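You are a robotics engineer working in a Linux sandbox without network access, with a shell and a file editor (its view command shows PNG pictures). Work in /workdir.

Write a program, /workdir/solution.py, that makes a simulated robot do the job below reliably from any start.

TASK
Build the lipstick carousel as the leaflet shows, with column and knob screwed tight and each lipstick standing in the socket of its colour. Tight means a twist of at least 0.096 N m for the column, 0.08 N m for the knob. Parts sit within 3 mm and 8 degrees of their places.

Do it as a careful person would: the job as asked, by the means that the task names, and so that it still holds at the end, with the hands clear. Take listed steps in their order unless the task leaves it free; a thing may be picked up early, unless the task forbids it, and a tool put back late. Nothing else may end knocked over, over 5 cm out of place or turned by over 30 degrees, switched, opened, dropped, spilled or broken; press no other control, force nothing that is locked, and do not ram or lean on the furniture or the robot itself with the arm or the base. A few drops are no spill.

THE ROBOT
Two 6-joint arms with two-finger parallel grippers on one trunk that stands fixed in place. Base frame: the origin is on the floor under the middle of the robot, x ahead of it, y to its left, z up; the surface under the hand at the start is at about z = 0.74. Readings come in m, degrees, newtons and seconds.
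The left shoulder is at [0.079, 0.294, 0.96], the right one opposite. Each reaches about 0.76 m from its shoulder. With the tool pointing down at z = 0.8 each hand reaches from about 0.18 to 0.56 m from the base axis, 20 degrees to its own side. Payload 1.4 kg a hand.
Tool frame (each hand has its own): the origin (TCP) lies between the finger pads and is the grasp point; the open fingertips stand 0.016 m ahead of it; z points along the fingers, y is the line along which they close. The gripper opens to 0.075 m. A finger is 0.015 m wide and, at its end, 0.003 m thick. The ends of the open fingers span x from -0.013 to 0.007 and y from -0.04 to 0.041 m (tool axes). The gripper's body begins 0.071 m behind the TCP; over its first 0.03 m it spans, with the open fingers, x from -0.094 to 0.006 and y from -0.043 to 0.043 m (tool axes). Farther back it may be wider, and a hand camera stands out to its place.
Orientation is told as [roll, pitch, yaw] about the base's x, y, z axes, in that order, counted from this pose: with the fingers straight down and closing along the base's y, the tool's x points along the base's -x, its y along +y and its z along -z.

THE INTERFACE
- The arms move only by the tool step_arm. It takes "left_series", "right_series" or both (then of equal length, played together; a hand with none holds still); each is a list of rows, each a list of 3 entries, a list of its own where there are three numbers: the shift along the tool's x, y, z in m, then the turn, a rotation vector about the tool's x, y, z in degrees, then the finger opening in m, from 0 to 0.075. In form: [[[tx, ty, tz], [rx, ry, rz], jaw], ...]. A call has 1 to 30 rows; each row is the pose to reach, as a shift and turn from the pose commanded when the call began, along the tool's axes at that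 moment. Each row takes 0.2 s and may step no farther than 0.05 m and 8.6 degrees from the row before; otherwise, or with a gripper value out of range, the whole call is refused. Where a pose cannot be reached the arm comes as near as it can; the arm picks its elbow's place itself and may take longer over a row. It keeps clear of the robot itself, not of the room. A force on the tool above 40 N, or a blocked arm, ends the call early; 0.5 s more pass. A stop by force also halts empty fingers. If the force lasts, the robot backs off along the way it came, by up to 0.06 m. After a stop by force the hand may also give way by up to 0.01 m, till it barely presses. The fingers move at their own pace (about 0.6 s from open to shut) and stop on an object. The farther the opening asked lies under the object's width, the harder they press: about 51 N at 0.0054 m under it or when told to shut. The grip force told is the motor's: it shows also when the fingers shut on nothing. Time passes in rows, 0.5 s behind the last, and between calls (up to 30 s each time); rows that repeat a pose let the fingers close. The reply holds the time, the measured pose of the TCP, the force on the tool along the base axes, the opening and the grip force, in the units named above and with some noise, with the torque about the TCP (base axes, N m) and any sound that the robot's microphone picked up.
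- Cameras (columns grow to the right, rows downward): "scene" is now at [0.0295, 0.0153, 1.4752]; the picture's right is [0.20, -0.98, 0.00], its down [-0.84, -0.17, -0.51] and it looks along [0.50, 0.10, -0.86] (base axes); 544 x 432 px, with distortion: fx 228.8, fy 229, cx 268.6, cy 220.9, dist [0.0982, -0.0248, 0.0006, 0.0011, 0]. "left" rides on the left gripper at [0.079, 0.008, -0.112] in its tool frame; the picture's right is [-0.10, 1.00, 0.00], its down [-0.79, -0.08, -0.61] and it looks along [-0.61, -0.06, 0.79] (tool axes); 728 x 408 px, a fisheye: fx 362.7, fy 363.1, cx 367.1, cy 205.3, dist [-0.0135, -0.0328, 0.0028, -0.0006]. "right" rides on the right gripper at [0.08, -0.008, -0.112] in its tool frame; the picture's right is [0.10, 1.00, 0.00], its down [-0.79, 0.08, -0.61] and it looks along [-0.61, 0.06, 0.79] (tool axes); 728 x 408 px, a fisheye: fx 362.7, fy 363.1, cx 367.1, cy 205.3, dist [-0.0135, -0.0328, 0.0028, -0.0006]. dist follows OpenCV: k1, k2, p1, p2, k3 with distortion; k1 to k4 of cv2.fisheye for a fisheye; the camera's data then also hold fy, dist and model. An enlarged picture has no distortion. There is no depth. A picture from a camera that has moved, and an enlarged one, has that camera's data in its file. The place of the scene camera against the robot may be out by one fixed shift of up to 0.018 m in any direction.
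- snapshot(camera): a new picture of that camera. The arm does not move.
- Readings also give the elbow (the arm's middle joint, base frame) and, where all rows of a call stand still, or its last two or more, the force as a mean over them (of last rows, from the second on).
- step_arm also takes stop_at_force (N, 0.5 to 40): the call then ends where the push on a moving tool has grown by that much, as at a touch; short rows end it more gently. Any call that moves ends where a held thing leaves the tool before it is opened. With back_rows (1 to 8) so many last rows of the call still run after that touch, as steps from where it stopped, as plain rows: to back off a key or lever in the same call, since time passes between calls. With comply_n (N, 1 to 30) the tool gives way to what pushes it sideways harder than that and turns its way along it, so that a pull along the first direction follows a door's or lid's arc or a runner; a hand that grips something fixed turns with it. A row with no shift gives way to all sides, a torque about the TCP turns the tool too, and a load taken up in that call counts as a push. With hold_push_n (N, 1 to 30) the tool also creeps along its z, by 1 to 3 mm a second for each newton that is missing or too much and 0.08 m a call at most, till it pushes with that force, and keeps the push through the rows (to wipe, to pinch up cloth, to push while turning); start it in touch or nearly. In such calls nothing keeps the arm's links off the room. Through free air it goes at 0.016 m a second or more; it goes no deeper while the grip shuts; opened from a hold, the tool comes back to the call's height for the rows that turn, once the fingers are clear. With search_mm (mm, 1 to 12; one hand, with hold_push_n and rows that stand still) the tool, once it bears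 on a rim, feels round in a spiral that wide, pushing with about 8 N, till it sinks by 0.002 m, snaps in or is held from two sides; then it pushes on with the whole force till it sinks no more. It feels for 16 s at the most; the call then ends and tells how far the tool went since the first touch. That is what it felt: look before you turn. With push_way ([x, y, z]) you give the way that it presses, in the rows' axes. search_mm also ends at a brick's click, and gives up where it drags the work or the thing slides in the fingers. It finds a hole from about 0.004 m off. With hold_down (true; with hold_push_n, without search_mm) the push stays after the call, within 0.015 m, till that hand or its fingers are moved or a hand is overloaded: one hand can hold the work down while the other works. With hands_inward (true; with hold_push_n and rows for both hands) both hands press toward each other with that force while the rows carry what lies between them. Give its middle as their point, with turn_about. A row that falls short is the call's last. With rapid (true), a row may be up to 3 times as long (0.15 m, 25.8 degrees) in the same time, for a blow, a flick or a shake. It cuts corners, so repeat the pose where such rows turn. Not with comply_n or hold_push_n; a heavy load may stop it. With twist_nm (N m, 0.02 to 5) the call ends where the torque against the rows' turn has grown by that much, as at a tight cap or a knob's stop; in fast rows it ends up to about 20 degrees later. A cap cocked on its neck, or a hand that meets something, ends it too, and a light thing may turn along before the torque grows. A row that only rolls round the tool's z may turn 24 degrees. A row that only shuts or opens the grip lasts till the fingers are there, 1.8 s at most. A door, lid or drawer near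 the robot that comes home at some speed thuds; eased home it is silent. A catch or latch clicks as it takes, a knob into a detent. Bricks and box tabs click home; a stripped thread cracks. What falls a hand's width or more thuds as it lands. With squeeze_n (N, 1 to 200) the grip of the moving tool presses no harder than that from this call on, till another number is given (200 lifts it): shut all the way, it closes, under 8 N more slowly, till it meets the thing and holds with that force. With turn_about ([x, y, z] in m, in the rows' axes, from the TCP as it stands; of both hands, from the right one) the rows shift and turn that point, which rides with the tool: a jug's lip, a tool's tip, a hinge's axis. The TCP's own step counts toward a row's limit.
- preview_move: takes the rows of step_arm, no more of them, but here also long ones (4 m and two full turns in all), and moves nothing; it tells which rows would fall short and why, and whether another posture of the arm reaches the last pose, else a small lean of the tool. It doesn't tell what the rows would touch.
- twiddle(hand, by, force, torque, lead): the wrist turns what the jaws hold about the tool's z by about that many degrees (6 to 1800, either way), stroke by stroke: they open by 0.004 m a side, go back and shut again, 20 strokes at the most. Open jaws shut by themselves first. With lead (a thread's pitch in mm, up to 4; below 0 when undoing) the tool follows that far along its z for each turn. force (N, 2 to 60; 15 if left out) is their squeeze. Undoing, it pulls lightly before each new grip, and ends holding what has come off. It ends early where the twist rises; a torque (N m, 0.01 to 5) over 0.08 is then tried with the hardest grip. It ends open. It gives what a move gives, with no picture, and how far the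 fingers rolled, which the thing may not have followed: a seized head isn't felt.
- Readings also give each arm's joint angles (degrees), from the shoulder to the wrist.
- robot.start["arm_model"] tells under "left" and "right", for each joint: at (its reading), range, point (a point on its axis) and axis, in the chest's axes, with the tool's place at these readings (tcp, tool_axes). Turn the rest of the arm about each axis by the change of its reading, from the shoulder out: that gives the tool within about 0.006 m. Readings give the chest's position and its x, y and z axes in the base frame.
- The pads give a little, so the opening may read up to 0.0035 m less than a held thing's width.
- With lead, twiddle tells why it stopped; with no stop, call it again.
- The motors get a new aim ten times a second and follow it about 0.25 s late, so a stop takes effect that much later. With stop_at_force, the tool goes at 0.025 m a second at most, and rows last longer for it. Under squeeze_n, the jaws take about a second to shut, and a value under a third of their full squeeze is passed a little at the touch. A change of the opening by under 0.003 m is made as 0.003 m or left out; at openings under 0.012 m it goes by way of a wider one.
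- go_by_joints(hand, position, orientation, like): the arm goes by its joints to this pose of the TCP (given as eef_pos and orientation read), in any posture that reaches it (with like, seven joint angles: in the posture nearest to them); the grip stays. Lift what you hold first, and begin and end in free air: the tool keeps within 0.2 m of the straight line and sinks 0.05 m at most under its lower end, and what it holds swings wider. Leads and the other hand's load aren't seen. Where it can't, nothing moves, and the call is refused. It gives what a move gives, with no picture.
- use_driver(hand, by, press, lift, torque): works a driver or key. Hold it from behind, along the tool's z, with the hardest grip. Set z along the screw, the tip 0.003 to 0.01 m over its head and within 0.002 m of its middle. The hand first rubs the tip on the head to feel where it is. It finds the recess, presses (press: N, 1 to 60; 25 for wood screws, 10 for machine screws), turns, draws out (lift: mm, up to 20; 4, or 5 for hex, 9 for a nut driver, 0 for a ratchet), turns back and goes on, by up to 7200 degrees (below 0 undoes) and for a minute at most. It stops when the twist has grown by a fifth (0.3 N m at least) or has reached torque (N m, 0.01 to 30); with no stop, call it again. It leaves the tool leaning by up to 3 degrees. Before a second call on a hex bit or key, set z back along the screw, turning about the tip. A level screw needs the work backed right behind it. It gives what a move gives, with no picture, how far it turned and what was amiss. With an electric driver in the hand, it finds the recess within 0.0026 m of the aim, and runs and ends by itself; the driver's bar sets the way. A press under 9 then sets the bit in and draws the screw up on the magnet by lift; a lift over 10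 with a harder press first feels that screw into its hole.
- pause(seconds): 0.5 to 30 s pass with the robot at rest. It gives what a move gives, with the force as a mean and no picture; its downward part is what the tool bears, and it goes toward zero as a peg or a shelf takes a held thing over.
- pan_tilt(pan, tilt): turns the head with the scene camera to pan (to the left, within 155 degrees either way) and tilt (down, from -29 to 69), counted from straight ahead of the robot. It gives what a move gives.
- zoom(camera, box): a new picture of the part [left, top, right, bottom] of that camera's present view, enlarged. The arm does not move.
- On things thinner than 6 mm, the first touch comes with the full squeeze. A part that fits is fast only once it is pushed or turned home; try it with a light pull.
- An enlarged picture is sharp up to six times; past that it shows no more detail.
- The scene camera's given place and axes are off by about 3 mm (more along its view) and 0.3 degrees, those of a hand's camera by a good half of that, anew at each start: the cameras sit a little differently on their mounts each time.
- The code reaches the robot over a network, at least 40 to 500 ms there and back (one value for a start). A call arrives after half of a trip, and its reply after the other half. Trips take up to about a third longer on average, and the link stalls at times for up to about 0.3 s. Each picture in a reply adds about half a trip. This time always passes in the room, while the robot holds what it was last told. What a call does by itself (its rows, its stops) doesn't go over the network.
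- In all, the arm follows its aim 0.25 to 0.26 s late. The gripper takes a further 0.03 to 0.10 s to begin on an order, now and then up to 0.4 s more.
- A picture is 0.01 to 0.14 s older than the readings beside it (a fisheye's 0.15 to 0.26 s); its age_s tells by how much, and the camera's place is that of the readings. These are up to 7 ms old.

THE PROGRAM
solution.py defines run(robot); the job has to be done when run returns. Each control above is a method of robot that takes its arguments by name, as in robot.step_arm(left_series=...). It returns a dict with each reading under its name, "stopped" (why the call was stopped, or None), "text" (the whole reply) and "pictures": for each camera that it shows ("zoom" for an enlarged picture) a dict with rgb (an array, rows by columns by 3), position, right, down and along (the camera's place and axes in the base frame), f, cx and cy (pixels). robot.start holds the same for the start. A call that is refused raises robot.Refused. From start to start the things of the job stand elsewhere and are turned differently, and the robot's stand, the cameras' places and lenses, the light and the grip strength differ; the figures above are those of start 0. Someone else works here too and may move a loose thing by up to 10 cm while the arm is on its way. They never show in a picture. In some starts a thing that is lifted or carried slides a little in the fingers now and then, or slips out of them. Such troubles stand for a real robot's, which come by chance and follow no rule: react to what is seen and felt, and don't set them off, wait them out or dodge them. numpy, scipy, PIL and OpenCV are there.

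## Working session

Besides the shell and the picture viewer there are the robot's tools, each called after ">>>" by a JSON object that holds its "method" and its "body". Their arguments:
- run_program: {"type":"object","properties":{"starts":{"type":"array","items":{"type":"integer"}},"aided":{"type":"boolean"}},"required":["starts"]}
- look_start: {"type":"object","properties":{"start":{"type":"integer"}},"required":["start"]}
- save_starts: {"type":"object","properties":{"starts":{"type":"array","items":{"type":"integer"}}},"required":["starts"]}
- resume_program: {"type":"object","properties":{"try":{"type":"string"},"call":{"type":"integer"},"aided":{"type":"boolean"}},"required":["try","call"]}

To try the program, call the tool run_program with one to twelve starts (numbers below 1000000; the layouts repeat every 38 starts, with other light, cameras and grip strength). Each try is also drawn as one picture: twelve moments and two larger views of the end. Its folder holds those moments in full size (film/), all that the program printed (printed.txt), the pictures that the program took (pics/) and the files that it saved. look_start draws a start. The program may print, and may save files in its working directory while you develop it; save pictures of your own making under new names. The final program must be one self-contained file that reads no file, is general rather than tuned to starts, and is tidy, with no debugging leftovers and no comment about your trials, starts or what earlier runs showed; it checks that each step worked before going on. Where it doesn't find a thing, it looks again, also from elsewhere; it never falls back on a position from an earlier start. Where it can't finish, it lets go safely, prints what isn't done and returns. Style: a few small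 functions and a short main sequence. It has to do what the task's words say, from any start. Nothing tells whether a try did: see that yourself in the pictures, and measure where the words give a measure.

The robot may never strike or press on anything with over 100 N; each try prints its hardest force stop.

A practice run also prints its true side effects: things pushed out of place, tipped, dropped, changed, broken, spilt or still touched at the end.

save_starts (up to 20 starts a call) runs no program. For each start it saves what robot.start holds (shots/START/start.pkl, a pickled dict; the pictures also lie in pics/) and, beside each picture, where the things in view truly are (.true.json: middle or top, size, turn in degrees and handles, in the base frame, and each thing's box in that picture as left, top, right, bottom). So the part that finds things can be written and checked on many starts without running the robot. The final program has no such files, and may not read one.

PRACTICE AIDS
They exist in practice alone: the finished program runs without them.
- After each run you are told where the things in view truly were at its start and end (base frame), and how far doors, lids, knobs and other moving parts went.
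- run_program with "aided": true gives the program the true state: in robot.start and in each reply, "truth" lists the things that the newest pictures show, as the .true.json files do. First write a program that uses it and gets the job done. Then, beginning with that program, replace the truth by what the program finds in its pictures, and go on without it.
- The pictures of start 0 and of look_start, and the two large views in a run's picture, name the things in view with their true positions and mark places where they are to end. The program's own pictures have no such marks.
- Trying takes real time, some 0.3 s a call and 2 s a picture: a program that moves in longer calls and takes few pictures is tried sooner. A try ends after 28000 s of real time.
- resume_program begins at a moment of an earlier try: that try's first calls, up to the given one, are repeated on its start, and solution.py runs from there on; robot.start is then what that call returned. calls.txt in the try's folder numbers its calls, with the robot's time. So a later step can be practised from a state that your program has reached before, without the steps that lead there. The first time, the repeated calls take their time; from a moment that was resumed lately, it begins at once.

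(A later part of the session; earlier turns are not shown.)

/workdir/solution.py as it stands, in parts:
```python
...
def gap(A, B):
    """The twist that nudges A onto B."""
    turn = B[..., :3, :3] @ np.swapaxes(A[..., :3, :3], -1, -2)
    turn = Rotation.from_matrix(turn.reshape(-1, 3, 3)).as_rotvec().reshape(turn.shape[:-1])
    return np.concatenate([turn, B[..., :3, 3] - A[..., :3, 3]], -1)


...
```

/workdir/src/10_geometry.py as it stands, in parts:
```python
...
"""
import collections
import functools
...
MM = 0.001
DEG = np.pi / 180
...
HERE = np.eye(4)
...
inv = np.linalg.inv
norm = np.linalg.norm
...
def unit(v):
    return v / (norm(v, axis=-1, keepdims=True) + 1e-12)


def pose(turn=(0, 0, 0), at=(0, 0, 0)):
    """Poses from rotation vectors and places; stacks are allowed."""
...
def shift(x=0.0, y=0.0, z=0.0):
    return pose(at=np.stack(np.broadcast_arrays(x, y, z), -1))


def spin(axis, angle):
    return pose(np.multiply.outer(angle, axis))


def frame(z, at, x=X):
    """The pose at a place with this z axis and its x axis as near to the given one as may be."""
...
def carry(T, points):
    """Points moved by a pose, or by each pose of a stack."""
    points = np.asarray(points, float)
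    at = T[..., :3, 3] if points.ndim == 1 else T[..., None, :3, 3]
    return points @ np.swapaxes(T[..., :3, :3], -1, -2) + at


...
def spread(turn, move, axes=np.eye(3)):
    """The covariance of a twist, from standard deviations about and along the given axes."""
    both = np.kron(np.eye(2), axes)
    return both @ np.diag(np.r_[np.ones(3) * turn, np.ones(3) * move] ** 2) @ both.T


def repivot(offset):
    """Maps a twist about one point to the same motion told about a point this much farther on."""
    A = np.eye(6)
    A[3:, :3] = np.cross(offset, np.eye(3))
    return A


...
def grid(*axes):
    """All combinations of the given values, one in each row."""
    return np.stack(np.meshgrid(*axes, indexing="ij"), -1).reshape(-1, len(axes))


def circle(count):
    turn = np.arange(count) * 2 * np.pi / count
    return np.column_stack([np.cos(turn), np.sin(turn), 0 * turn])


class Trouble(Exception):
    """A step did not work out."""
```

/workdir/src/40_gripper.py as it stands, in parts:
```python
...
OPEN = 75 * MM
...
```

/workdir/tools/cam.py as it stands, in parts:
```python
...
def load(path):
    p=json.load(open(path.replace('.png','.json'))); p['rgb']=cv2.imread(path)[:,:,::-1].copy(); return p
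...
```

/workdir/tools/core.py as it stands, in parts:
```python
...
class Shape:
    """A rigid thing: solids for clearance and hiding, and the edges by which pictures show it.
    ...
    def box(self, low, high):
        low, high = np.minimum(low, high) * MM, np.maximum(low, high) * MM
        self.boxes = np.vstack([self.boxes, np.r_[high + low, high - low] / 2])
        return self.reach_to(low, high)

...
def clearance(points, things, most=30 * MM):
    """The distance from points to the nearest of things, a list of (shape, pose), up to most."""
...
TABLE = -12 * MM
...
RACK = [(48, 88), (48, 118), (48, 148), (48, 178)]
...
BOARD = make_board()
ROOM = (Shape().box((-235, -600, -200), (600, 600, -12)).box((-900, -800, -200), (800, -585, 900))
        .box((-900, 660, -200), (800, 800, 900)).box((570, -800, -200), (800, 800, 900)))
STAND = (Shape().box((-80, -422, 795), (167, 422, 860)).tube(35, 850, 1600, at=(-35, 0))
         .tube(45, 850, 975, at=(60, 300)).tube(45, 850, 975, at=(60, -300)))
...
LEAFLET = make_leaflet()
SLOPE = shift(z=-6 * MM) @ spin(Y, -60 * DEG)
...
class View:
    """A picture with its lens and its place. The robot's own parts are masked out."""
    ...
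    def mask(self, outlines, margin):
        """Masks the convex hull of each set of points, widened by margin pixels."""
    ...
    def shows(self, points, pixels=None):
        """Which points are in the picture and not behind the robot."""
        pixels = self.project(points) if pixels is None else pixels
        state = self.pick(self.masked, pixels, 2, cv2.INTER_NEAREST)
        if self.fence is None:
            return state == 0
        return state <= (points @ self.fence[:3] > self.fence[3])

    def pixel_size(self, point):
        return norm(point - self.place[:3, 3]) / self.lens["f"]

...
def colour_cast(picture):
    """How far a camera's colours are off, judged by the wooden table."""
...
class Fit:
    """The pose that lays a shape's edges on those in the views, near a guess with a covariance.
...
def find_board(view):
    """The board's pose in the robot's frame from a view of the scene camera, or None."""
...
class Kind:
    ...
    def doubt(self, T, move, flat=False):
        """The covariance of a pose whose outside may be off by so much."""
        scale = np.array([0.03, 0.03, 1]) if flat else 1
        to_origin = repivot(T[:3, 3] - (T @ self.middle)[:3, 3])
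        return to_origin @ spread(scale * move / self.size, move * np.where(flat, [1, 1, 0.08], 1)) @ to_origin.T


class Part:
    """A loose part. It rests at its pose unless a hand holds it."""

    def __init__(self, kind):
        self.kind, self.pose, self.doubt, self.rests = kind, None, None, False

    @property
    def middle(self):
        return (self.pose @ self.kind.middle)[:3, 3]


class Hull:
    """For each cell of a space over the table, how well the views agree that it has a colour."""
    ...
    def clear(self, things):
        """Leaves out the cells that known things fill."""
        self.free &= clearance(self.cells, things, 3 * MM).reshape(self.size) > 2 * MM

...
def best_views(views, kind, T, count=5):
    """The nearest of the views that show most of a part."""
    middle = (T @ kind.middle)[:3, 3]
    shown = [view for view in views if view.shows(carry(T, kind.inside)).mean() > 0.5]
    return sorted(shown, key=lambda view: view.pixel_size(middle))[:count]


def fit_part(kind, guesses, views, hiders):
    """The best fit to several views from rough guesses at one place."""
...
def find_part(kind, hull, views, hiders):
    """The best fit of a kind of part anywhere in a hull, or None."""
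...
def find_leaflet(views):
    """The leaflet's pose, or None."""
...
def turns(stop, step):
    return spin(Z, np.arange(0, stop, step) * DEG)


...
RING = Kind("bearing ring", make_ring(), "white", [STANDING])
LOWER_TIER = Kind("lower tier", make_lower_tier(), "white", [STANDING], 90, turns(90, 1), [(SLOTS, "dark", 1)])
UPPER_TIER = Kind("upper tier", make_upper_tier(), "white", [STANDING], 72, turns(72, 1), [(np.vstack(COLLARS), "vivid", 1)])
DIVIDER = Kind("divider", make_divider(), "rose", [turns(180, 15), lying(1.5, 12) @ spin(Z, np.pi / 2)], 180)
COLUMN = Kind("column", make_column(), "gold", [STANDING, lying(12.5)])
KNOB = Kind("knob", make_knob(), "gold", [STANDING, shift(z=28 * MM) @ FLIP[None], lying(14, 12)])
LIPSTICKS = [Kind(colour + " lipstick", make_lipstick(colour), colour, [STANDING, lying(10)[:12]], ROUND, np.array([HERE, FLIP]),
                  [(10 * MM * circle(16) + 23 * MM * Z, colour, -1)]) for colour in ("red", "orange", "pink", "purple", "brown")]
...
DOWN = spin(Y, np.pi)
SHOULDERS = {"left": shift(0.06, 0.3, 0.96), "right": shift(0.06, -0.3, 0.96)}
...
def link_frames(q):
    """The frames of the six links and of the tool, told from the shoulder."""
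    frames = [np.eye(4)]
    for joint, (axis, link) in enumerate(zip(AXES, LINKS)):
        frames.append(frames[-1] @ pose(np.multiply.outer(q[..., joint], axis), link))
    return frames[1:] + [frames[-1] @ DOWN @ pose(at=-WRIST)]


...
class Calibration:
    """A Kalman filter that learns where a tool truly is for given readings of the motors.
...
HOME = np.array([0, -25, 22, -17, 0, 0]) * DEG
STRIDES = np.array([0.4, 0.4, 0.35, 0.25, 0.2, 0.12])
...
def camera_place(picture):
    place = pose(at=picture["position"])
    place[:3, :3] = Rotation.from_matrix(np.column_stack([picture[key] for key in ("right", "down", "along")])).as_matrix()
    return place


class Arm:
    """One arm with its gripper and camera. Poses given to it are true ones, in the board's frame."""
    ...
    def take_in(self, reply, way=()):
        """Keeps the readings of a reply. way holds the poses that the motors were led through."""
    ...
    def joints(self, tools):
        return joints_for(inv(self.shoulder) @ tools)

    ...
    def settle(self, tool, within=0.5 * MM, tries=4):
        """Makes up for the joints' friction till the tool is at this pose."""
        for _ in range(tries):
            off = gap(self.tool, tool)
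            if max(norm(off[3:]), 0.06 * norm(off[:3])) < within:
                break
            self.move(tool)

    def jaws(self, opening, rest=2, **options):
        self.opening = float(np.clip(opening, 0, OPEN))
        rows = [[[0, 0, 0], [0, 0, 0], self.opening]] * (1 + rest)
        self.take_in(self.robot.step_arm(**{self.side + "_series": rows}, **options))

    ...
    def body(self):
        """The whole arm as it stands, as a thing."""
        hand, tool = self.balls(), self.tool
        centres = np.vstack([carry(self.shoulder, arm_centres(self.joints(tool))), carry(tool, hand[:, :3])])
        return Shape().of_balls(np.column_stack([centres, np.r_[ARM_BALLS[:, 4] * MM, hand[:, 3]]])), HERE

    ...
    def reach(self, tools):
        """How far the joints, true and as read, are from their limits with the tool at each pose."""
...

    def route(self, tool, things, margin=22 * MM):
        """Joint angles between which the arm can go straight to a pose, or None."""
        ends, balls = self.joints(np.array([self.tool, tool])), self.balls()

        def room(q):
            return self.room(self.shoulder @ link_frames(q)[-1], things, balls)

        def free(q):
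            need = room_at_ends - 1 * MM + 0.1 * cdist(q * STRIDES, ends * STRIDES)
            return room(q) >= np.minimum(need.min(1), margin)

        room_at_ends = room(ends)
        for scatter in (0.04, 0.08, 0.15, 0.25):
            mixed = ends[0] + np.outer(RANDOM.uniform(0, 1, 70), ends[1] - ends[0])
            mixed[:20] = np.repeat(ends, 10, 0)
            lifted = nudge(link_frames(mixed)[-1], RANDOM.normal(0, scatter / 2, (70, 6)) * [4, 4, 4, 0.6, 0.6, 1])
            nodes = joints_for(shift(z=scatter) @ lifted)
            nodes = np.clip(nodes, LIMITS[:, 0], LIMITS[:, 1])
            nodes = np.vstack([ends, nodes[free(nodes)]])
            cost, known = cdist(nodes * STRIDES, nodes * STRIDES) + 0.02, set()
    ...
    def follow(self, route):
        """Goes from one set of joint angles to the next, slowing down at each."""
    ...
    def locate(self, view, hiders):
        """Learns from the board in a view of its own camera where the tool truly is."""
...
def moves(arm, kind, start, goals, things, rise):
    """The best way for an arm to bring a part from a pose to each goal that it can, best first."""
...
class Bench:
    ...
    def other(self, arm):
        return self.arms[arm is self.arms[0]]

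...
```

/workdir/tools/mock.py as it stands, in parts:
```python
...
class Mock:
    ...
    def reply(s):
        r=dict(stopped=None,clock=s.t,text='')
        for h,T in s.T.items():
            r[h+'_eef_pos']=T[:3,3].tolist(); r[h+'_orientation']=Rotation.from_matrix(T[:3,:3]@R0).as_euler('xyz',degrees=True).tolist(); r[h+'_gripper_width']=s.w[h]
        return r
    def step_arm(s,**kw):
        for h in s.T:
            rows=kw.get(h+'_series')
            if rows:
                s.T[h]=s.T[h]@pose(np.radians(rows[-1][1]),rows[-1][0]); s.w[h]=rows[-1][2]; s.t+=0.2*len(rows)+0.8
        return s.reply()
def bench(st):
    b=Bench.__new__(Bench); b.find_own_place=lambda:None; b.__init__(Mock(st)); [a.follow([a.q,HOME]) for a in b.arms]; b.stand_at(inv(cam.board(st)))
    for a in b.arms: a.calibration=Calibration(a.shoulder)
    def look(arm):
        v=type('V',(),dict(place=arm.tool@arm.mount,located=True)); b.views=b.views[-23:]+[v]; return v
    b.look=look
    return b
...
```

```bash
cd /workdir; export PYTHONPATH=$PYTHONPATH:/workdir/tools OMP_NUM_THREADS=1
python - <<'E'
p='src/50_arm.py'; s=open(p).read()
old=s[s.index("    def route(self"):s.index("        room_at_ends = room(ends)")]
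new='''    def route(self, tool, things, shunned, margin=22 * MM):
        """Joint angles between which the arm can go straight to a pose, or None.

        It keeps clear of things, and out of the shunned ones but for a steep way in or out.
        """
        ends, balls = self.joints(np.array([self.tool, tool])), self.balls()

        def room(q):
            return np.array([self.room(self.shoulder @ link_frames(q)[-1], some, balls) for some in (things, shunned)])

        def free(q):
            need = room_at_ends[:, None] - 1 * MM + np.multiply.outer([0.1, 0.3], cdist(q * STRIDES, ends * STRIDES))
            return (room(q) >= np.minimum(need.min(2), [[margin], [0]])).all(0)

'''
s=s.replace(old,new); open(p,'w').write(s)
p='src/35_finding.py'; s=open(p).read()
s=s.replace('''    """A loose part. It rests at its pose unless a hand holds it."""

    def __init__(self, kind):
        self.kind, self.pose, self.doubt, self.rests = kind, None, None, False
''','''    """A part that is "lost", "loose", "held" or "built" in; flat if it lies on a level top."""

    def __init__(self, kind):
        self.kind, self.state, self.pose, self.flat = kind, "lost", None, False
''')
open(p,'w').write(s)
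E
cat > src/60_bench.py <<'E'
# ---------------------------------------------------------------- the work place

LOW_SPACE = (Shape().box((-235, -560, -200), (300, 560, 95)), HERE)
UNKNOWN_LEAFLET = (Shape().box((0, -400, -300), (300, 400, 0)), shift(0.115) @ SLOPE)


class Bench:
    """The robot at its table, and what it knows of the things there."""

    def __init__(self, robot):
        self.robot, self.arms = robot, [Arm(robot, "left"), Arm(robot, "right")]
        self.base, self.leaflet, self.views = HERE, UNKNOWN_LEAFLET, []
        self.parts = [Part(kind) for kind in [DIVIDER] * 4 + LIPSTICKS + [LOWER_TIER, UPPER_TIER, COLUMN, KNOB, RING]]

    def part(self, kind):
        """A part of this kind; if there are several, one that is not yet built in."""
        return min((part for part in self.parts if part.kind is kind), key=lambda part: part.state == "built")

    def things(self, *but):
        """All that an arm has to keep clear of, or that may hide something from its camera."""
        things = [(BOARD, HERE), (ROOM, HERE), (STAND, self.base), self.leaflet]
        things += [(part.kind.shape, part.pose) for part in self.parts
                   if part.state in ("loose", "built") and part not in but]
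        return things + [arm.body() for arm in self.arms if arm not in but]

    def scene_view(self, reply):
        """The scene camera's view in a reply, placed as it is told, with the robot masked out."""
        picture = reply["pictures"]["scene"]
        view = View(picture, self.base @ camera_place(picture), colour_cast(picture))
        for arm in self.arms:
            balls = arm.body()[0].balls
            view.mask(balls[:, None, :3] + (balls[:, None, 3:] + 10 * MM) * circle(8) @ view.place[:3, :3].T, 0)
        view.mask([carry(self.base, grid([-0.08, 0.175], np.linspace(-0.43, 0.43, 5), [0.86]))], 0)
        return view

    def stand_at(self, base):
        self.base = base
        for arm in self.arms:
            arm.shoulder = base @ SHOULDERS[arm.side]

    def find_own_place(self):
        """Finds the board with the scene camera, then with each hand's camera."""
        board = find_board(self.scene_view(self.robot.start))
        for arm in self.arms:
            arm.follow([arm.q, HOME])
        for pan in (0, 30, -15):
            if board is None:
                self.arms[0].follow([self.arms[0].q, HOME + [pan * DEG, 0, 0, 0, 0, 0]])
                if "head pan, tilt" in self.robot.start:
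                    self.robot.pan_tilt(pan=pan, tilt=55)
                board = find_board(self.scene_view(self.robot.snapshot(camera="scene")))
        if board is None:
            raise Trouble("the board is not to be seen")
        self.stand_at(inv(frame(Z, board[:3, 3], board[:3, 0])))
        offsets = []
        for arm in self.arms:
            self.calibrate(arm)
            offsets.append((arm.tool - arm.shoulder @ arm.read)[:3, 3])
        self.stand_at(pose(at=0.8 * np.mean(offsets, 0)) @ self.base)

    def calibrate(self, arm):
        """Learns anew where an arm truly is, from two looks at the foot."""
        arm.calibration, seen = Calibration(arm.shoulder), []
        for _ in range(6):
            view = self.look_at([0, -0.04, 0], [arm], 0.33, self.views[-2:])
            seen.append(view.located)
            if seen[-2:] == [True, True]:
                return
            if seen[-2:] == [True, False]:
                arm.calibration = Calibration(arm.shoulder)
        raise Trouble(f"the {arm.side} camera does not find the board")

    def go(self, arm, tool):
        """Brings a tool to a pose by a way that is clear, and high if it can be."""
        for shunned in ([LOW_SPACE], []):
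            route = arm.route(tool, self.things(arm), shunned)
            if route is not None:
                return arm.follow(route)
        raise Trouble(f"no clear way for the {arm.side} arm")

    def park(self, arm):
        if np.abs(arm.q - HOME).max() > 12 * DEG:
            self.go(arm, arm.shoulder @ link_frames(HOME)[-1])

    def travel(self, arm, tool):
        """Like go, after the other arm has made room."""
        self.park(self.arms[arm is self.arms[0]])
        self.go(arm, tool)

    def look(self, arm):
        """A view of a hand's camera, placed by the board if that is in it."""
        view = arm.picture()
        held = [(arm.part.kind.shape, arm.tool @ inv(arm.grip))] if arm.part else []
        view.hiders = self.things(arm) + held
        view.located = arm.locate(view, view.hiders[2:])
        self.views = self.views[-23:] + [view]
        return view

    def outlook(self, arm, target, distance, earlier):
        """The merit of the best look at a place from a new side, and the tool's pose for it."""
        around, steep = grid(np.arange(24) * 15 * DEG, np.arange(10, 56, 9) * DEG).T
        tools = pose(at=target) @ spin(Z, around) @ DOWN @ spin(Y, 26 * DEG - steep)
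        tools = tools @ pose(at=distance * spin(Y, -26 * DEG)[:3, 2] * -1 - arm.mount[:3, 3])
        tools = tools[arm.reach(tools) > 2 * DEG]
        things = self.things(*self.arms)
        tools = tools[arm.room(tools, things + [LOW_SPACE], arm.balls()) > 25 * MM]
        if not len(tools):
            return -9, None
        ways = unit(carry(tools, arm.mount[:3, 3]) - target)
        sight = clearance(target + ways[:, None] * np.linspace(0.05, 0.2, 12)[:, None], things).min(1)
        merit = 10 * sight - np.abs(np.arccos(ways[:, 2]) - 28 * DEG) - norm((arm.joints(tools) - arm.q) * STRIDES, axis=1)
        for view in earlier:
            merit -= np.exp(-(norm(ways - unit(view.place[:3, 3] - target), axis=1) / 0.4) ** 2)
        return merit.max(), tools[merit.argmax()]

    def look_at(self, target, arms=None, distance=0.27, earlier=()):
        """Takes a look at a place with the one of the arms that suits best."""
        for farther in (1, 1.2, 1.45):
            options = [(*self.outlook(arm, np.array(target), distance * farther, earlier), arm) for arm in arms or self.arms]
            _, tool, arm = max(options, key=lambda option: option[0])
            if tool is not None:
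                self.travel(arm, tool)
                return self.look(arm)
        raise Trouble("no outlook on that place")
E
cat > src/65_search.py <<'E'
# ---------------------------------------------------------------- keeping track of the parts

TABLE_SPACE = np.array([(-0.23, -0.54, TABLE), (0.33, 0.54, 0.076)])
SURVEY = [(-0.12, 0), (-0.12, 0.18), (-0.12, 0.36), (0.12, 0.36), (0.12, 0.18)]


def survey(bench):
    """Looks over the whole table, and finds the leaflet."""
    for arm, side in zip(bench.arms[::-1], (-1, 1)):
        for x, y in SURVEY:
            with contextlib.suppress(Trouble):
                bench.look_at([x if y else side * x, side * y, 0], [arm], 0.29)
    leaflet = find_leaflet(bench.views) if bench.leaflet is UNKNOWN_LEAFLET else None
    if leaflet is not None:
        bench.leaflet = LEAFLET, leaflet


def space_round(place, reach):
    return np.clip(place + np.outer([-1, 1], [reach, reach, 1]), *TABLE_SPACE)


def best_fit(bench, kind, hull):
    """Where the recent views show a part of this kind best. Dividers are sought in the rack first."""
    hiders = bench.things(*bench.arms)
    stowed = [shift(x * MM, y * MM) for x, y in RACK if kind is DIVIDER]
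    stowed = [T for T in stowed if clearance(carry(T, [[0, 0, 0.04]]), hiders) > 5 * MM]
    for T in stowed:
        fit = fit_part(kind, [(T, True)], bench.views, hiders + [(kind.shape, U) for U in stowed if U is not T])
        if fit and fit.sure:
            return fit
    return find_part(kind, hull, bench.views, hiders)


def search(bench, space):
    """Finds lost parts in a space from the recent views, with closer looks at those in doubt."""
    hull = Hull(bench.views, *space, bench.things(*bench.arms))
    for looks in (0, 3):
        for part in [part for part in bench.parts if part.state == "lost"]:
            fit = best_fit(bench, part.kind, hull)
            for _ in range(looks):
                if fit and not fit.sure and fit.share > 0.2:
                    middle = (fit.pose @ part.kind.middle)[:3, 3]
                    bench.look_at(middle, None, 0.22, best_views(bench.views, part.kind, fit.pose))
                    near = Hull(bench.views, *space_round(middle, 0.04 + part.kind.size), bench.things(*bench.arms))
                    fit = best_fit(bench, part.kind, near)
            if fit and fit.sure:
                part.state, part.pose, part.flat = "loose", fit.pose, fit.flat
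                hull.clear([(part.kind.shape, part.pose)])


def find_lost(bench):
    """Looks for the lost parts: first round where they were last, then all over the table."""
    for part in bench.parts:
        if part.state == "lost" and part.pose is not None:
            bench.views, place = [], part.middle * [1, 1, 0]
            for _ in range(3):
                bench.look_at(place, None, 0.3, bench.views)
            search(bench, space_round(place, 0.13 + part.kind.size))
    for _ in range(2):
        if any(part.state == "lost" for part in bench.parts):
            bench.views = []
            survey(bench)
            search(bench, TABLE_SPACE)


def refit(part, view, doubt):
    """The fit of a part to one more view."""
    hiders = [thing for thing in view.hiders if thing[1] is not part.pose]
    return Fit(part.kind.shape, part.pose, doubt, [view], hiders, 4 * MM, slop=0.25 * MM)


def check_loose(bench, view):
    """Marks as lost each loose part that a view should show and does not."""
    for part in bench.parts:
        if part.state == "loose" and view.shows(part.middle[None]).all() and view.pixel_size(part.middle) < 1 * MM:
            fit = refit(part, view, part.kind.doubt(part.pose, 1 * MM, part.flat))
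            if fit.total > 30 and fit.share < 0.25:
                part.state = "lost"
E
sed -i 's/^import collections$/import collections\nimport contextlib/' src/10_geometry.py
cat > tools/devrun.py <<'E'
# ---- development harness
import pickle, time, os, sys, traceback, json
np.set_printoptions(linewidth=200,suppress=True,precision=2)
LOG=open('log.txt','w')
def log(*a): print(*a,file=LOG,flush=True)
class Spy:
    def __init__(s,r): s.r=r; s.start=r.start; s.Refused=r.Refused; s.n=0; s.truth={}; s.clock=0; s.pics=0; s.last=None
    def __getattr__(s,n):
        f=getattr(s.r,n)
        def g(**kw):
            r=f(**kw); s.n+=1; s.clock=r.get('clock',s.clock); s.last=r
            if n in('snapshot','zoom'): s.seen=r.get('truth'); s.pics+=1
            if r.get('stopped'): log('   stopped',s.n,r['stopped'])
            return r
        return g
KINDS={k.name:k for k in [RING,LOWER_TIER,UPPER_TIER,DIVIDER,COLUMN,KNOB]+LIPSTICKS}
class Pk(pickle.Pickler):
    def persistent_id(s,o):
        if isinstance(o,Kind): return o.name
        if isinstance(o,Spy): return 'robot'
        if o is LEAFLET: return 'LEAFLET'
        if o is UNKNOWN_LEAFLET: return 'UNKNOWN_LEAFLET'
def checkpoint(bench,name):
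    v=bench.views; bench.views=[]
    st=dict(vars(bench)); st['arms']=[dict(vars(a),calibration=vars(a.calibration),part=a.part and bench.parts.index(a.part),reply=None) for a in bench.arms]; st['parts']=[vars(p) for p in bench.parts]; st['n']=bench.robot.n
    with open(f'cp_{name}.pkl','wb') as f: Pk(f).dump(st)
    bench.views=v; log('== checkpoint',name,'call',bench.robot.n,'clock',round(bench.robot.clock))
def restore(robot,path):
    class U(pickle.Unpickler):
        def persistent_load(s,i): return robot if i=='robot' else KINDS.get(i) or globals()[i]
    st=U(open(path,'rb')).load(); b=Bench.__new__(Bench); robot.n=st.pop('n')
    def mk(c,d): o=c.__new__(c); o.__dict__.update(d); return o
    st['parts']=[mk(Part,d) for d in st['parts']]
    st['arms']=[mk(Arm,dict(d,calibration=mk(Calibration,d['calibration']),part=None if d['part'] is None else st['parts'][d['part']])) for d in st['arms']]
    b.__dict__.update(st); return b
def true_board(robot):
    o=[o for o in robot.start['truth'] if o['name']=='carousel foot'][0]
    return shift(*o['centre'][:2],.752)@spin(Z,(o['yaw']+90)*DEG)
def vs_truth(bench,kind,T):
    """estimate minus truth (mm), tilt est/true"""
    c=(T@kind.middle)[:3,3]; L=[o for o in (getattr(bench.robot,'seen',None) or []) if o['name'] in kind.name]
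    if not L: return None
    Bi=inv(bench.TB); o=min(L,key=lambda o:norm(carry(Bi,o['centre'])-c))
    return ((c-carry(Bi,o['centre']))/MM).round(1).tolist(),round(np.degrees(np.arccos(np.clip(T[2,2],-1,1))),1),o['tilt']
def keep(view,name):
    m=view.maps; view.maps={}; d={k:v for k,v in vars(view).items() if k!='hiders'}; pickle.dump(d,open(f'v_{name}.pkl','wb')); view.maps=m
E
cat > tools/x1.py <<'E'
def run(robot):
    robot=Spy(robot); bench=Bench(robot); bench.TB=true_board(robot); bench.find_own_place(); log('own place',robot.n,robot.clock)
    first=bench.views
    find_lost(bench)
    for p in bench.parts:
        log(p.kind.name,p.state,p.flat,None if p.pose is None else (p.middle/MM).round(1))
    for a in bench.arms: bench.park(a)
    checkpoint(bench,'found'); print('calls',robot.n,'pics',robot.pics,'clock',round(robot.clock),'lost',[p.kind.name for p in bench.parts if p.state=='lost'])
E
cat > tools/build.py <<'E'
import glob,sys,os
os.chdir('/workdir')
parts=[open(f).read().strip('\n') for f in sorted(glob.glob('src/[0-9]*.py'))]
code='\n\n\n'.join(parts)+'\n'
open('tools/core.py','w').write(code)
compile(code,'core.py','exec')
if len(sys.argv)>1:
    if sys.argv[1]=='final': open('solution.py','w').write(code)
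    else: open('solution.py','w').write(code+'\n\n'+open('tools/devrun.py').read()+'\n'+open(sys.argv[1]).read())
print(len(code.splitlines()),'lines')
E
python tools/build.py tools/x1.py
```

```text
1526 lines
```

>>> {"method": "run_program", "body": {"starts": [0,1,16], "aided": true}}

```text
start 0: the program ran to its end; ended at 130 s after 72 calls; force stops 0; side effects: none; picture: runs/011_start0/film.png
truly, at the start (base frame, m): bearing ring middle [0.535, 0.135, 0.754], turned -80.0 degrees; lower tier middle [0.428, 0.431, 0.767], turned -25.0 degrees; divider middle [0.478, 0.268, 0.782], turned 0.0 degrees; divider middle [0.478, 0.238, 0.782], turned 0.0 degrees; divider middle [0.478, 0.208, 0.782], turned 0.0 degrees; divider middle [0.478, 0.178, 0.782], turned 0.0 degrees; upper tier middle [0.515, -0.241, 0.764], turned 117.0 degrees; lipstick middle [0.377, -0.006, 0.788], turned -14.0 degrees; lipstick middle [0.571, 0.204, 0.75], turned -91.0 degrees; lipstick middle [0.349, -0.188, 0.788], turned 6.0 degrees; lipstick middle [0.412, 0.291, 0.788], turned -166.0 degrees; lipstick middle [0.576, -0.066, 0.75], turned -92.0 degrees; column middle [0.389, 0.181, 0.764], turned 48.0 degrees; knob middle [0.359, -0.072, 0.766], turned 25.0 degrees; carousel foot middle [0.43, 0.09, 0.785], turned -90.0 degrees; carousel board middle [0.43, 0.09, 0.752], turned -90.0 degrees
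truly, at the end (base frame, m): bearing ring middle [0.535, 0.135, 0.754], turned -80.0 degrees; lower tier middle [0.428, 0.431, 0.767], turned -25.0 degrees; divider middle [0.478, 0.268, 0.782], turned 0.0 degrees; divider middle [0.478, 0.238, 0.782], turned 0.0 degrees; divider middle [0.478, 0.208, 0.782], turned 0.0 degrees; divider middle [0.478, 0.178, 0.782], turned 0.0 degrees; upper tier middle [0.515, -0.241, 0.764], turned 117.0 degrees; lipstick middle [0.377, -0.006, 0.788], turned -14.0 degrees; lipstick middle [0.571, 0.204, 0.75], turned -91.0 degrees; lipstick middle [0.349, -0.188, 0.788], turned 6.0 degrees; lipstick middle [0.412, 0.291, 0.788], turned -166.0 degrees; lipstick middle [0.576, -0.066, 0.75], turned -92.0 degrees; column middle [0.389, 0.181, 0.764], turned 48.0 degrees; knob middle [0.359, -0.072, 0.766], turned 25.0 degrees; carousel foot middle [0.43, 0.09, 0.785], turned -90.0 degrees; carousel board middle [0.43, 0.09, 0.752], turned -90.0 degrees
calls 72 pics 30 clock 130 lost []

start 1: the program ran to its end; ended at 127 s after 62 calls; force stops 0; side effects: none; picture: runs/011_start1/film.png
truly, at the start (base frame, m): bearing ring middle [0.375, 0.17, 0.754], turned 102.0 degrees; lower tier middle [0.538, 0.354, 0.767], turned 13.0 degrees; divider middle [0.528, 0.218, 0.782], turned 0.0 degrees; divider middle [0.528, 0.188, 0.782], turned 0.0 degrees; divider middle [0.528, 0.158, 0.782], turned 0.0 degrees; divider middle [0.528, 0.128, 0.782], turned 0.0 degrees; upper tier middle [0.541, -0.288, 0.764], turned 119.0 degrees; lipstick middle [0.333, -0.041, 0.75], turned 88.0 degrees; lipstick middle [0.618, 0.175, 0.75], turned 90.0 degrees; lipstick middle [0.428, -0.194, 0.788], turned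 2.0 degrees; lipstick middle [0.617, 0.121, 0.75], turned -101.0 degrees; lipstick middle [0.568, 0.037, 0.788], turned -105.0 degrees; column middle [0.461, -0.056, 0.765], turned 135.0 degrees; knob middle [0.515, -0.111, 0.766], turned 45.0 degrees; carousel foot middle [0.48, 0.04, 0.785], turned -90.0 degrees; carousel board middle [0.48, 0.04, 0.752], turned -90.0 degrees
truly, at the end (base frame, m): bearing ring middle [0.375, 0.17, 0.754], turned 102.0 degrees; lower tier middle [0.538, 0.354, 0.767], turned 13.0 degrees; divider middle [0.528, 0.218, 0.782], turned 0.0 degrees; divider middle [0.528, 0.188, 0.782], turned 0.0 degrees; divider middle [0.528, 0.158, 0.782], turned 0.0 degrees; divider middle [0.528, 0.128, 0.782], turned 0.0 degrees; upper tier middle [0.541, -0.288, 0.764], turned 119.0 degrees; lipstick middle [0.333, -0.041, 0.75], turned 88.0 degrees; lipstick middle [0.618, 0.175, 0.75], turned 90.0 degrees; lipstick middle [0.428, -0.194, 0.788], turned 2.0 degrees; lipstick middle [0.617, 0.121, 0.75], turned -101.0 degrees; lipstick middle [0.568, 0.037, 0.788], turned -105.0 degrees; column middle [0.461, -0.056, 0.765], turned 135.0 degrees; knob middle [0.515, -0.111, 0.766], turned 45.0 degrees; carousel foot middle [0.48, 0.04, 0.785], turned -90.0 degrees; carousel board middle [0.48, 0.04, 0.752], turned -90.0 degrees
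calls 62 pics 26 clock 127 lost []

start 16: the program ran to its end; ended at 122 s after 50 calls; force stops 0; side effects: none; picture: runs/011_start16/film.png
truly, at the start (base frame, m): bearing ring middle [0.42, 0.291, 0.756], turned -169.0 degrees; lower tier middle [0.517, 0.482, 0.767], turned 81.0 degrees; divider middle [0.528, 0.318, 0.782], turned 0.0 degrees; divider middle [0.528, 0.288, 0.782], turned 0.0 degrees; divider middle [0.528, 0.258, 0.782], turned 0.0 degrees; divider middle [0.528, 0.228, 0.782], turned 0.0 degrees; upper tier middle [0.516, -0.138, 0.764], turned -94.0 degrees; lipstick middle [0.45, -0.245, 0.788], turned 127.0 degrees; lipstick middle [0.493, 0.351, 0.788], turned -180.0 degrees; lipstick middle [0.608, -0.143, 0.776], turned -125.0 degrees; lipstick middle [0.575, 0.156, 0.788], turned 90.0 degrees; lipstick middle [0.546, -0.02, 0.788], turned -90.0 degrees; column middle [0.418, 0.032, 0.795], turned -90.0 degrees; knob middle [0.337, -0.03, 0.754], turned -111.0 degrees; carousel foot middle [0.48, 0.14, 0.785], turned -90.0 degrees; carousel board middle [0.48, 0.14, 0.752], turned -90.0 degrees
truly, at the end (base frame, m): bearing ring middle [0.42, 0.291, 0.756], turned -169.0 degrees; lower tier middle [0.517, 0.482, 0.767], turned 81.0 degrees; divider middle [0.528, 0.318, 0.782], turned 0.0 degrees; divider middle [0.528, 0.288, 0.782], turned 0.0 degrees; divider middle [0.528, 0.258, 0.782], turned 0.0 degrees; divider middle [0.528, 0.228, 0.782], turned 0.0 degrees; upper tier middle [0.516, -0.138, 0.764], turned -94.0 degrees; lipstick middle [0.45, -0.245, 0.788], turned 127.0 degrees; lipstick middle [0.493, 0.351, 0.788], turned -180.0 degrees; lipstick middle [0.608, -0.143, 0.776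], turned -125.0 degrees; lipstick middle [0.575, 0.156, 0.788], turned 90.0 degrees; lipstick middle [0.546, -0.02, 0.788], turned -90.0 degrees; column middle [0.418, 0.032, 0.795], turned -90.0 degrees; knob middle [0.337, -0.03, 0.754], turned -111.0 degrees; carousel foot middle [0.48, 0.14, 0.785], turned -90.0 degrees; carousel board middle [0.48, 0.14, 0.752], turned -90.0 degrees
calls 50 pics 21 clock 122 lost []
```

```bash
cd /workdir; cat runs/011_start1/log.txt; tail -1 runs/011_start0/log.txt;  tail -1 runs/011_start16/log.txt; tail -4 runs/011_start16/calls.txt | cut -c1-200
```

```text
own place 21 47.1
divider loose True [47.8 87.9 30.1]
divider loose True [ 48.  117.8  30.2]
divider loose True [ 47.8 147.7  30.2]
divider loose True [ 47.9 177.7  30.2]
red lipstick loose True [-146.7  -80.7   -2.6]
orange lipstick loose True [136.2 134.5  -1.7]
pink lipstick loose True [ -52.2 -234.3   36.6]
purple lipstick loose False [136.8  80.5  -2.2]
brown lipstick loose True [87.8 -3.1 36.2]
lower tier loose True [ 57.8 313.5  15.2]
upper tier loose True [  61.  -327.7   12.1]
column loose True [-18.5 -95.9  12.5]
knob loose True [  35.1 -151.    14.2]
bearing ring loose False [-104.5  130.2    1.8]
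== checkpoint found call 62 clock 127
== checkpoint found call 72 clock 130
== checkpoint found call 50 clock 122
47 98.9 s snapshot
48 102.0 s step_arm
49 102.4 s snapshot
50 122.2 s step_arm
```

```bash
cd /workdir; export PYTHONPATH=$PYTHONPATH:/workdir/tools OMP_NUM_THREADS=1
cat > src/70_handling.py <<'E'
# ---------------------------------------------------------------- taking and putting

SQUEEZE = 30


def best_move(bench, part, goals, rise):
    things = bench.things(part, *bench.arms)
    found = [move for arm in bench.arms for move in moves(arm, part.kind, part.pose, goals, things, rise)[:1]]
    return max(found, key=lambda move: move.merit, default=None)


def take(bench, part, move):
    """Looks at a part from close by, pinches it and lifts it."""
    arm, grip, part.pose = move.arm, move.grip["tool"], move.start
    arm.opening = min(move.grip["width"] + SPARE, OPEN)
    bench.travel(arm, part.pose @ grip @ BACK)
    view = bench.look(arm)
    check_loose(bench, view)
    if any(other.state == "lost" for other in bench.parts):
        raise Trouble("something has been moved")
    part.pose = refit(part, view, part.kind.doubt(part.pose, 1.5 * MM, part.flat)).pose
    arm.move(part.pose @ grip @ shift(z=-22 * MM), 10 * MM)
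    arm.move(part.pose @ grip, 6 * MM)
    arm.settle(part.pose @ grip, 0.8 * MM)
    arm.jaws(0, squeeze_n=SQUEEZE)
    if abs(arm.width - move.grip["width"]) > 4 * MM:
        raise Trouble(f"the {part.kind.name} is not in the fingers")
    arm.part, arm.grip, part.state = part, inv(part.pose) @ arm.tool, "held"
    arm.move(shift(z=LIFT) @ arm.tool, 8 * MM)


def see_grip(arm, view, turn, move):
    """Corrects the grip by a view of the held part, which may have turned and slid so much."""
    tool = arm.tool
    held = tool @ inv(arm.grip)
    to_part = repivot((held - tool)[:3, 3])
    doubt = to_part @ spread([0.7 * DEG, turn, 0.7 * DEG], [move, 0.5 * MM, move], tool[:3, :3]) @ to_part.T
    fit = Fit(arm.part.kind.shape, held, doubt, [view], (), 4 * MM)
    arm.grip = inv(fit.pose) @ tool
    return fit
E
cat > tools/x2.py <<'E'
def st(arm,tag,goal=None):
    r=arm.reply; s=arm.side
    log('  ',tag,'t',round(r['clock'],1),'lag',(gap(arm.read,arm.aim)*np.repeat([1/DEG,1/MM],3)).round(1),'F',r[s+'_force'],r.get(s+'_mean force'),'T',r[s+'_torque'],'w',arm.width,r[s+'_finger_force'],
        '' if goal is None else (gap(goal,arm.tool@inv(arm.grip))*np.repeat([1/DEG,1/MM],3)).round(2))
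def insert(bench,part,goals,depth,base=None):
    move=best_move(bench,part,goals,depth+12*MM); arm=move.arm; goal=move.goal
    log(part.kind.name,arm.side,round(move.merit,2))
    take(bench,part,move); st(arm,'lifted')
    view=bench.look(arm); g=arm.grip; before=vs_truth(bench,part.kind,arm.tool@inv(g)); f=see_grip(arm,view,4*DEG,1*MM); keep(view,f'{bench.robot.n}')
    log('   grip',(gap(inv(g),inv(arm.grip))*np.repeat([1/DEG,1/MM],3)).round(2),round(f.share,2),f.total,view.located,before,vs_truth(bench,part.kind,f.pose))
    bench.travel(arm,shift(z=depth+12*MM)@goal@arm.grip)
    view=bench.look(arm); g=arm.grip; f=see_grip(arm,view,2*DEG,.7*MM); keep(view,f'{bench.robot.n}')
    log('   grip',(gap(inv(g),inv(arm.grip))*np.repeat([1/DEG,1/MM],3)).round(2),round(f.share,2),f.total,view.located,vs_truth(bench,part.kind,f.pose))
    if base:
        f=refit(base,view,spread([.2*DEG,.2*DEG,3*DEG],[.5*MM,.5*MM,.2*MM])); log('   base',(gap(base.pose,f.pose)*np.repeat([1/DEG,1/MM],3)).round(2),round(f.share,2),f.total)
        goal=f.pose@inv(base.pose)@goal; base.pose=f.pose
    arm.settle(shift(z=depth+3*MM)@goal@arm.grip,.3*MM); st(arm,'above',goal)
    for z in [depth,depth-3*MM,depth-6*MM]:
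        arm.move(shift(z=z)@goal@arm.grip); st(arm,'z %.0f'%(z/MM),goal)
    if gap(goal,arm.tool@inv(arm.grip))[5]>depth-3*MM:
        r=bench.robot.step_arm(**{arm.side+'_series':[[[0,0,0],[0,0,0],0]]*3},hold_push_n=6,search_mm=4,push_way=(-arm.tool[2,:3]).tolist()); arm.take_in(r); arm.aim=arm.read; log(r['text'][:400]); st(arm,'search',goal)
    for z in (0,-2*MM):
        arm.move(shift(z=z)@goal@arm.grip,5*MM); st(arm,'z %.0f'%(z/MM),goal)
    arm.jaws(move.grip['width']+SPARE); st(arm,'open'); arm.part=None; part.state='built'; part.pose=goal
    arm.move(arm.tool@BACK,10*MM); view=bench.look(arm); keep(view,f'{bench.robot.n}')
    f=refit(part,view,spread([1*DEG,1*DEG,2*DEG],1*MM)); log('   after',(gap(goal,f.pose)*np.repeat([1/DEG,1/MM],3)).round(2),round(f.share,2),f.total,vs_truth(bench,part.kind,goal))
def run(robot):
    robot=Spy(robot); bench=restore(robot,'/workdir/runs/011_start0/cp_found.pkl')
    try:
        insert(bench,bench.part(RING),shift(z=14*MM)@turns(360,15),52*MM)
        low=bench.part(LOWER_TIER); insert(bench,low,shift(z=22*MM)@turns(360,15),44*MM)
        checkpoint(bench,'low')
        for k in range(4):
            insert(bench,bench.part(DIVIDER),low.pose@spin(Z,k*np.pi/2)@shift(.044,0,.005)@turns(360,180),10*MM,low)
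        checkpoint(bench,'div')
    except Trouble as e: print('trouble',e)
E
python tools/build.py tools/x2.py
```

```text
1568 lines
```

>>> {"method": "resume_program", "body": {"try": "011_start0", "call": 72, "aided": true}}

```text
start 0: the program ran to its end; ended at 443 s after 207 calls; force stops 0; side effects: none; picture: runs/012_start0/film.png
truly, at the start (base frame, m): bearing ring middle [0.535, 0.135, 0.754], turned -80.0 degrees; lower tier middle [0.428, 0.431, 0.767], turned -25.0 degrees; divider middle [0.478, 0.268, 0.782], turned 0.0 degrees; divider middle [0.478, 0.238, 0.782], turned 0.0 degrees; divider middle [0.478, 0.208, 0.782], turned 0.0 degrees; divider middle [0.478, 0.178, 0.782], turned 0.0 degrees; upper tier middle [0.515, -0.241, 0.764], turned 117.0 degrees; lipstick middle [0.377, -0.006, 0.788], turned -14.0 degrees; lipstick middle [0.571, 0.204, 0.75], turned -91.0 degrees; lipstick middle [0.349, -0.188, 0.788], turned 6.0 degrees; lipstick middle [0.412, 0.291, 0.788], turned -166.0 degrees; lipstick middle [0.576, -0.066, 0.75], turned -92.0 degrees; column middle [0.389, 0.181, 0.764], turned 48.0 degrees; knob middle [0.359, -0.072, 0.766], turned 25.0 degrees; carousel foot middle [0.43, 0.09, 0.785], turned -90.0 degrees; carousel board middle [0.43, 0.09, 0.752], turned -90.0 degrees
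truly, at the end (base frame, m): lower tier middle [0.43, 0.089, 0.791], turned -59.0 degrees; divider middle [0.406, 0.128, 0.811], turned -59.0 degrees; divider middle [0.471, 0.114, 0.816], turned 31.0 degrees; divider middle [0.457, 0.049, 0.816], turned -60.0 degrees; divider middle [0.389, 0.065, 0.816], turned 31.0 degrees; upper tier middle [0.515, -0.241, 0.764], turned 117.0 degrees; lipstick middle [0.377, -0.006, 0.788], turned -14.0 degrees; lipstick middle [0.571, 0.204, 0.75], turned -91.0 degrees; lipstick middle [0.349, -0.188, 0.788], turned 6.0 degrees; lipstick middle [0.412, 0.291, 0.788], turned -166.0 degrees; lipstick middle [0.576, -0.066, 0.75], turned -92.0 degrees; column middle [0.389, 0.181, 0.764], turned 48.0 degrees; knob middle [0.359, -0.072, 0.766], turned 25.0 degrees; carousel foot middle [0.43, 0.09, 0.785], turned -90.0 degrees; carousel board middle [0.43, 0.09, 0.752], turned -90.0 degrees; carousel leaflet middle [0.747, 0.061, 0.873], turned -96.0 degrees
```

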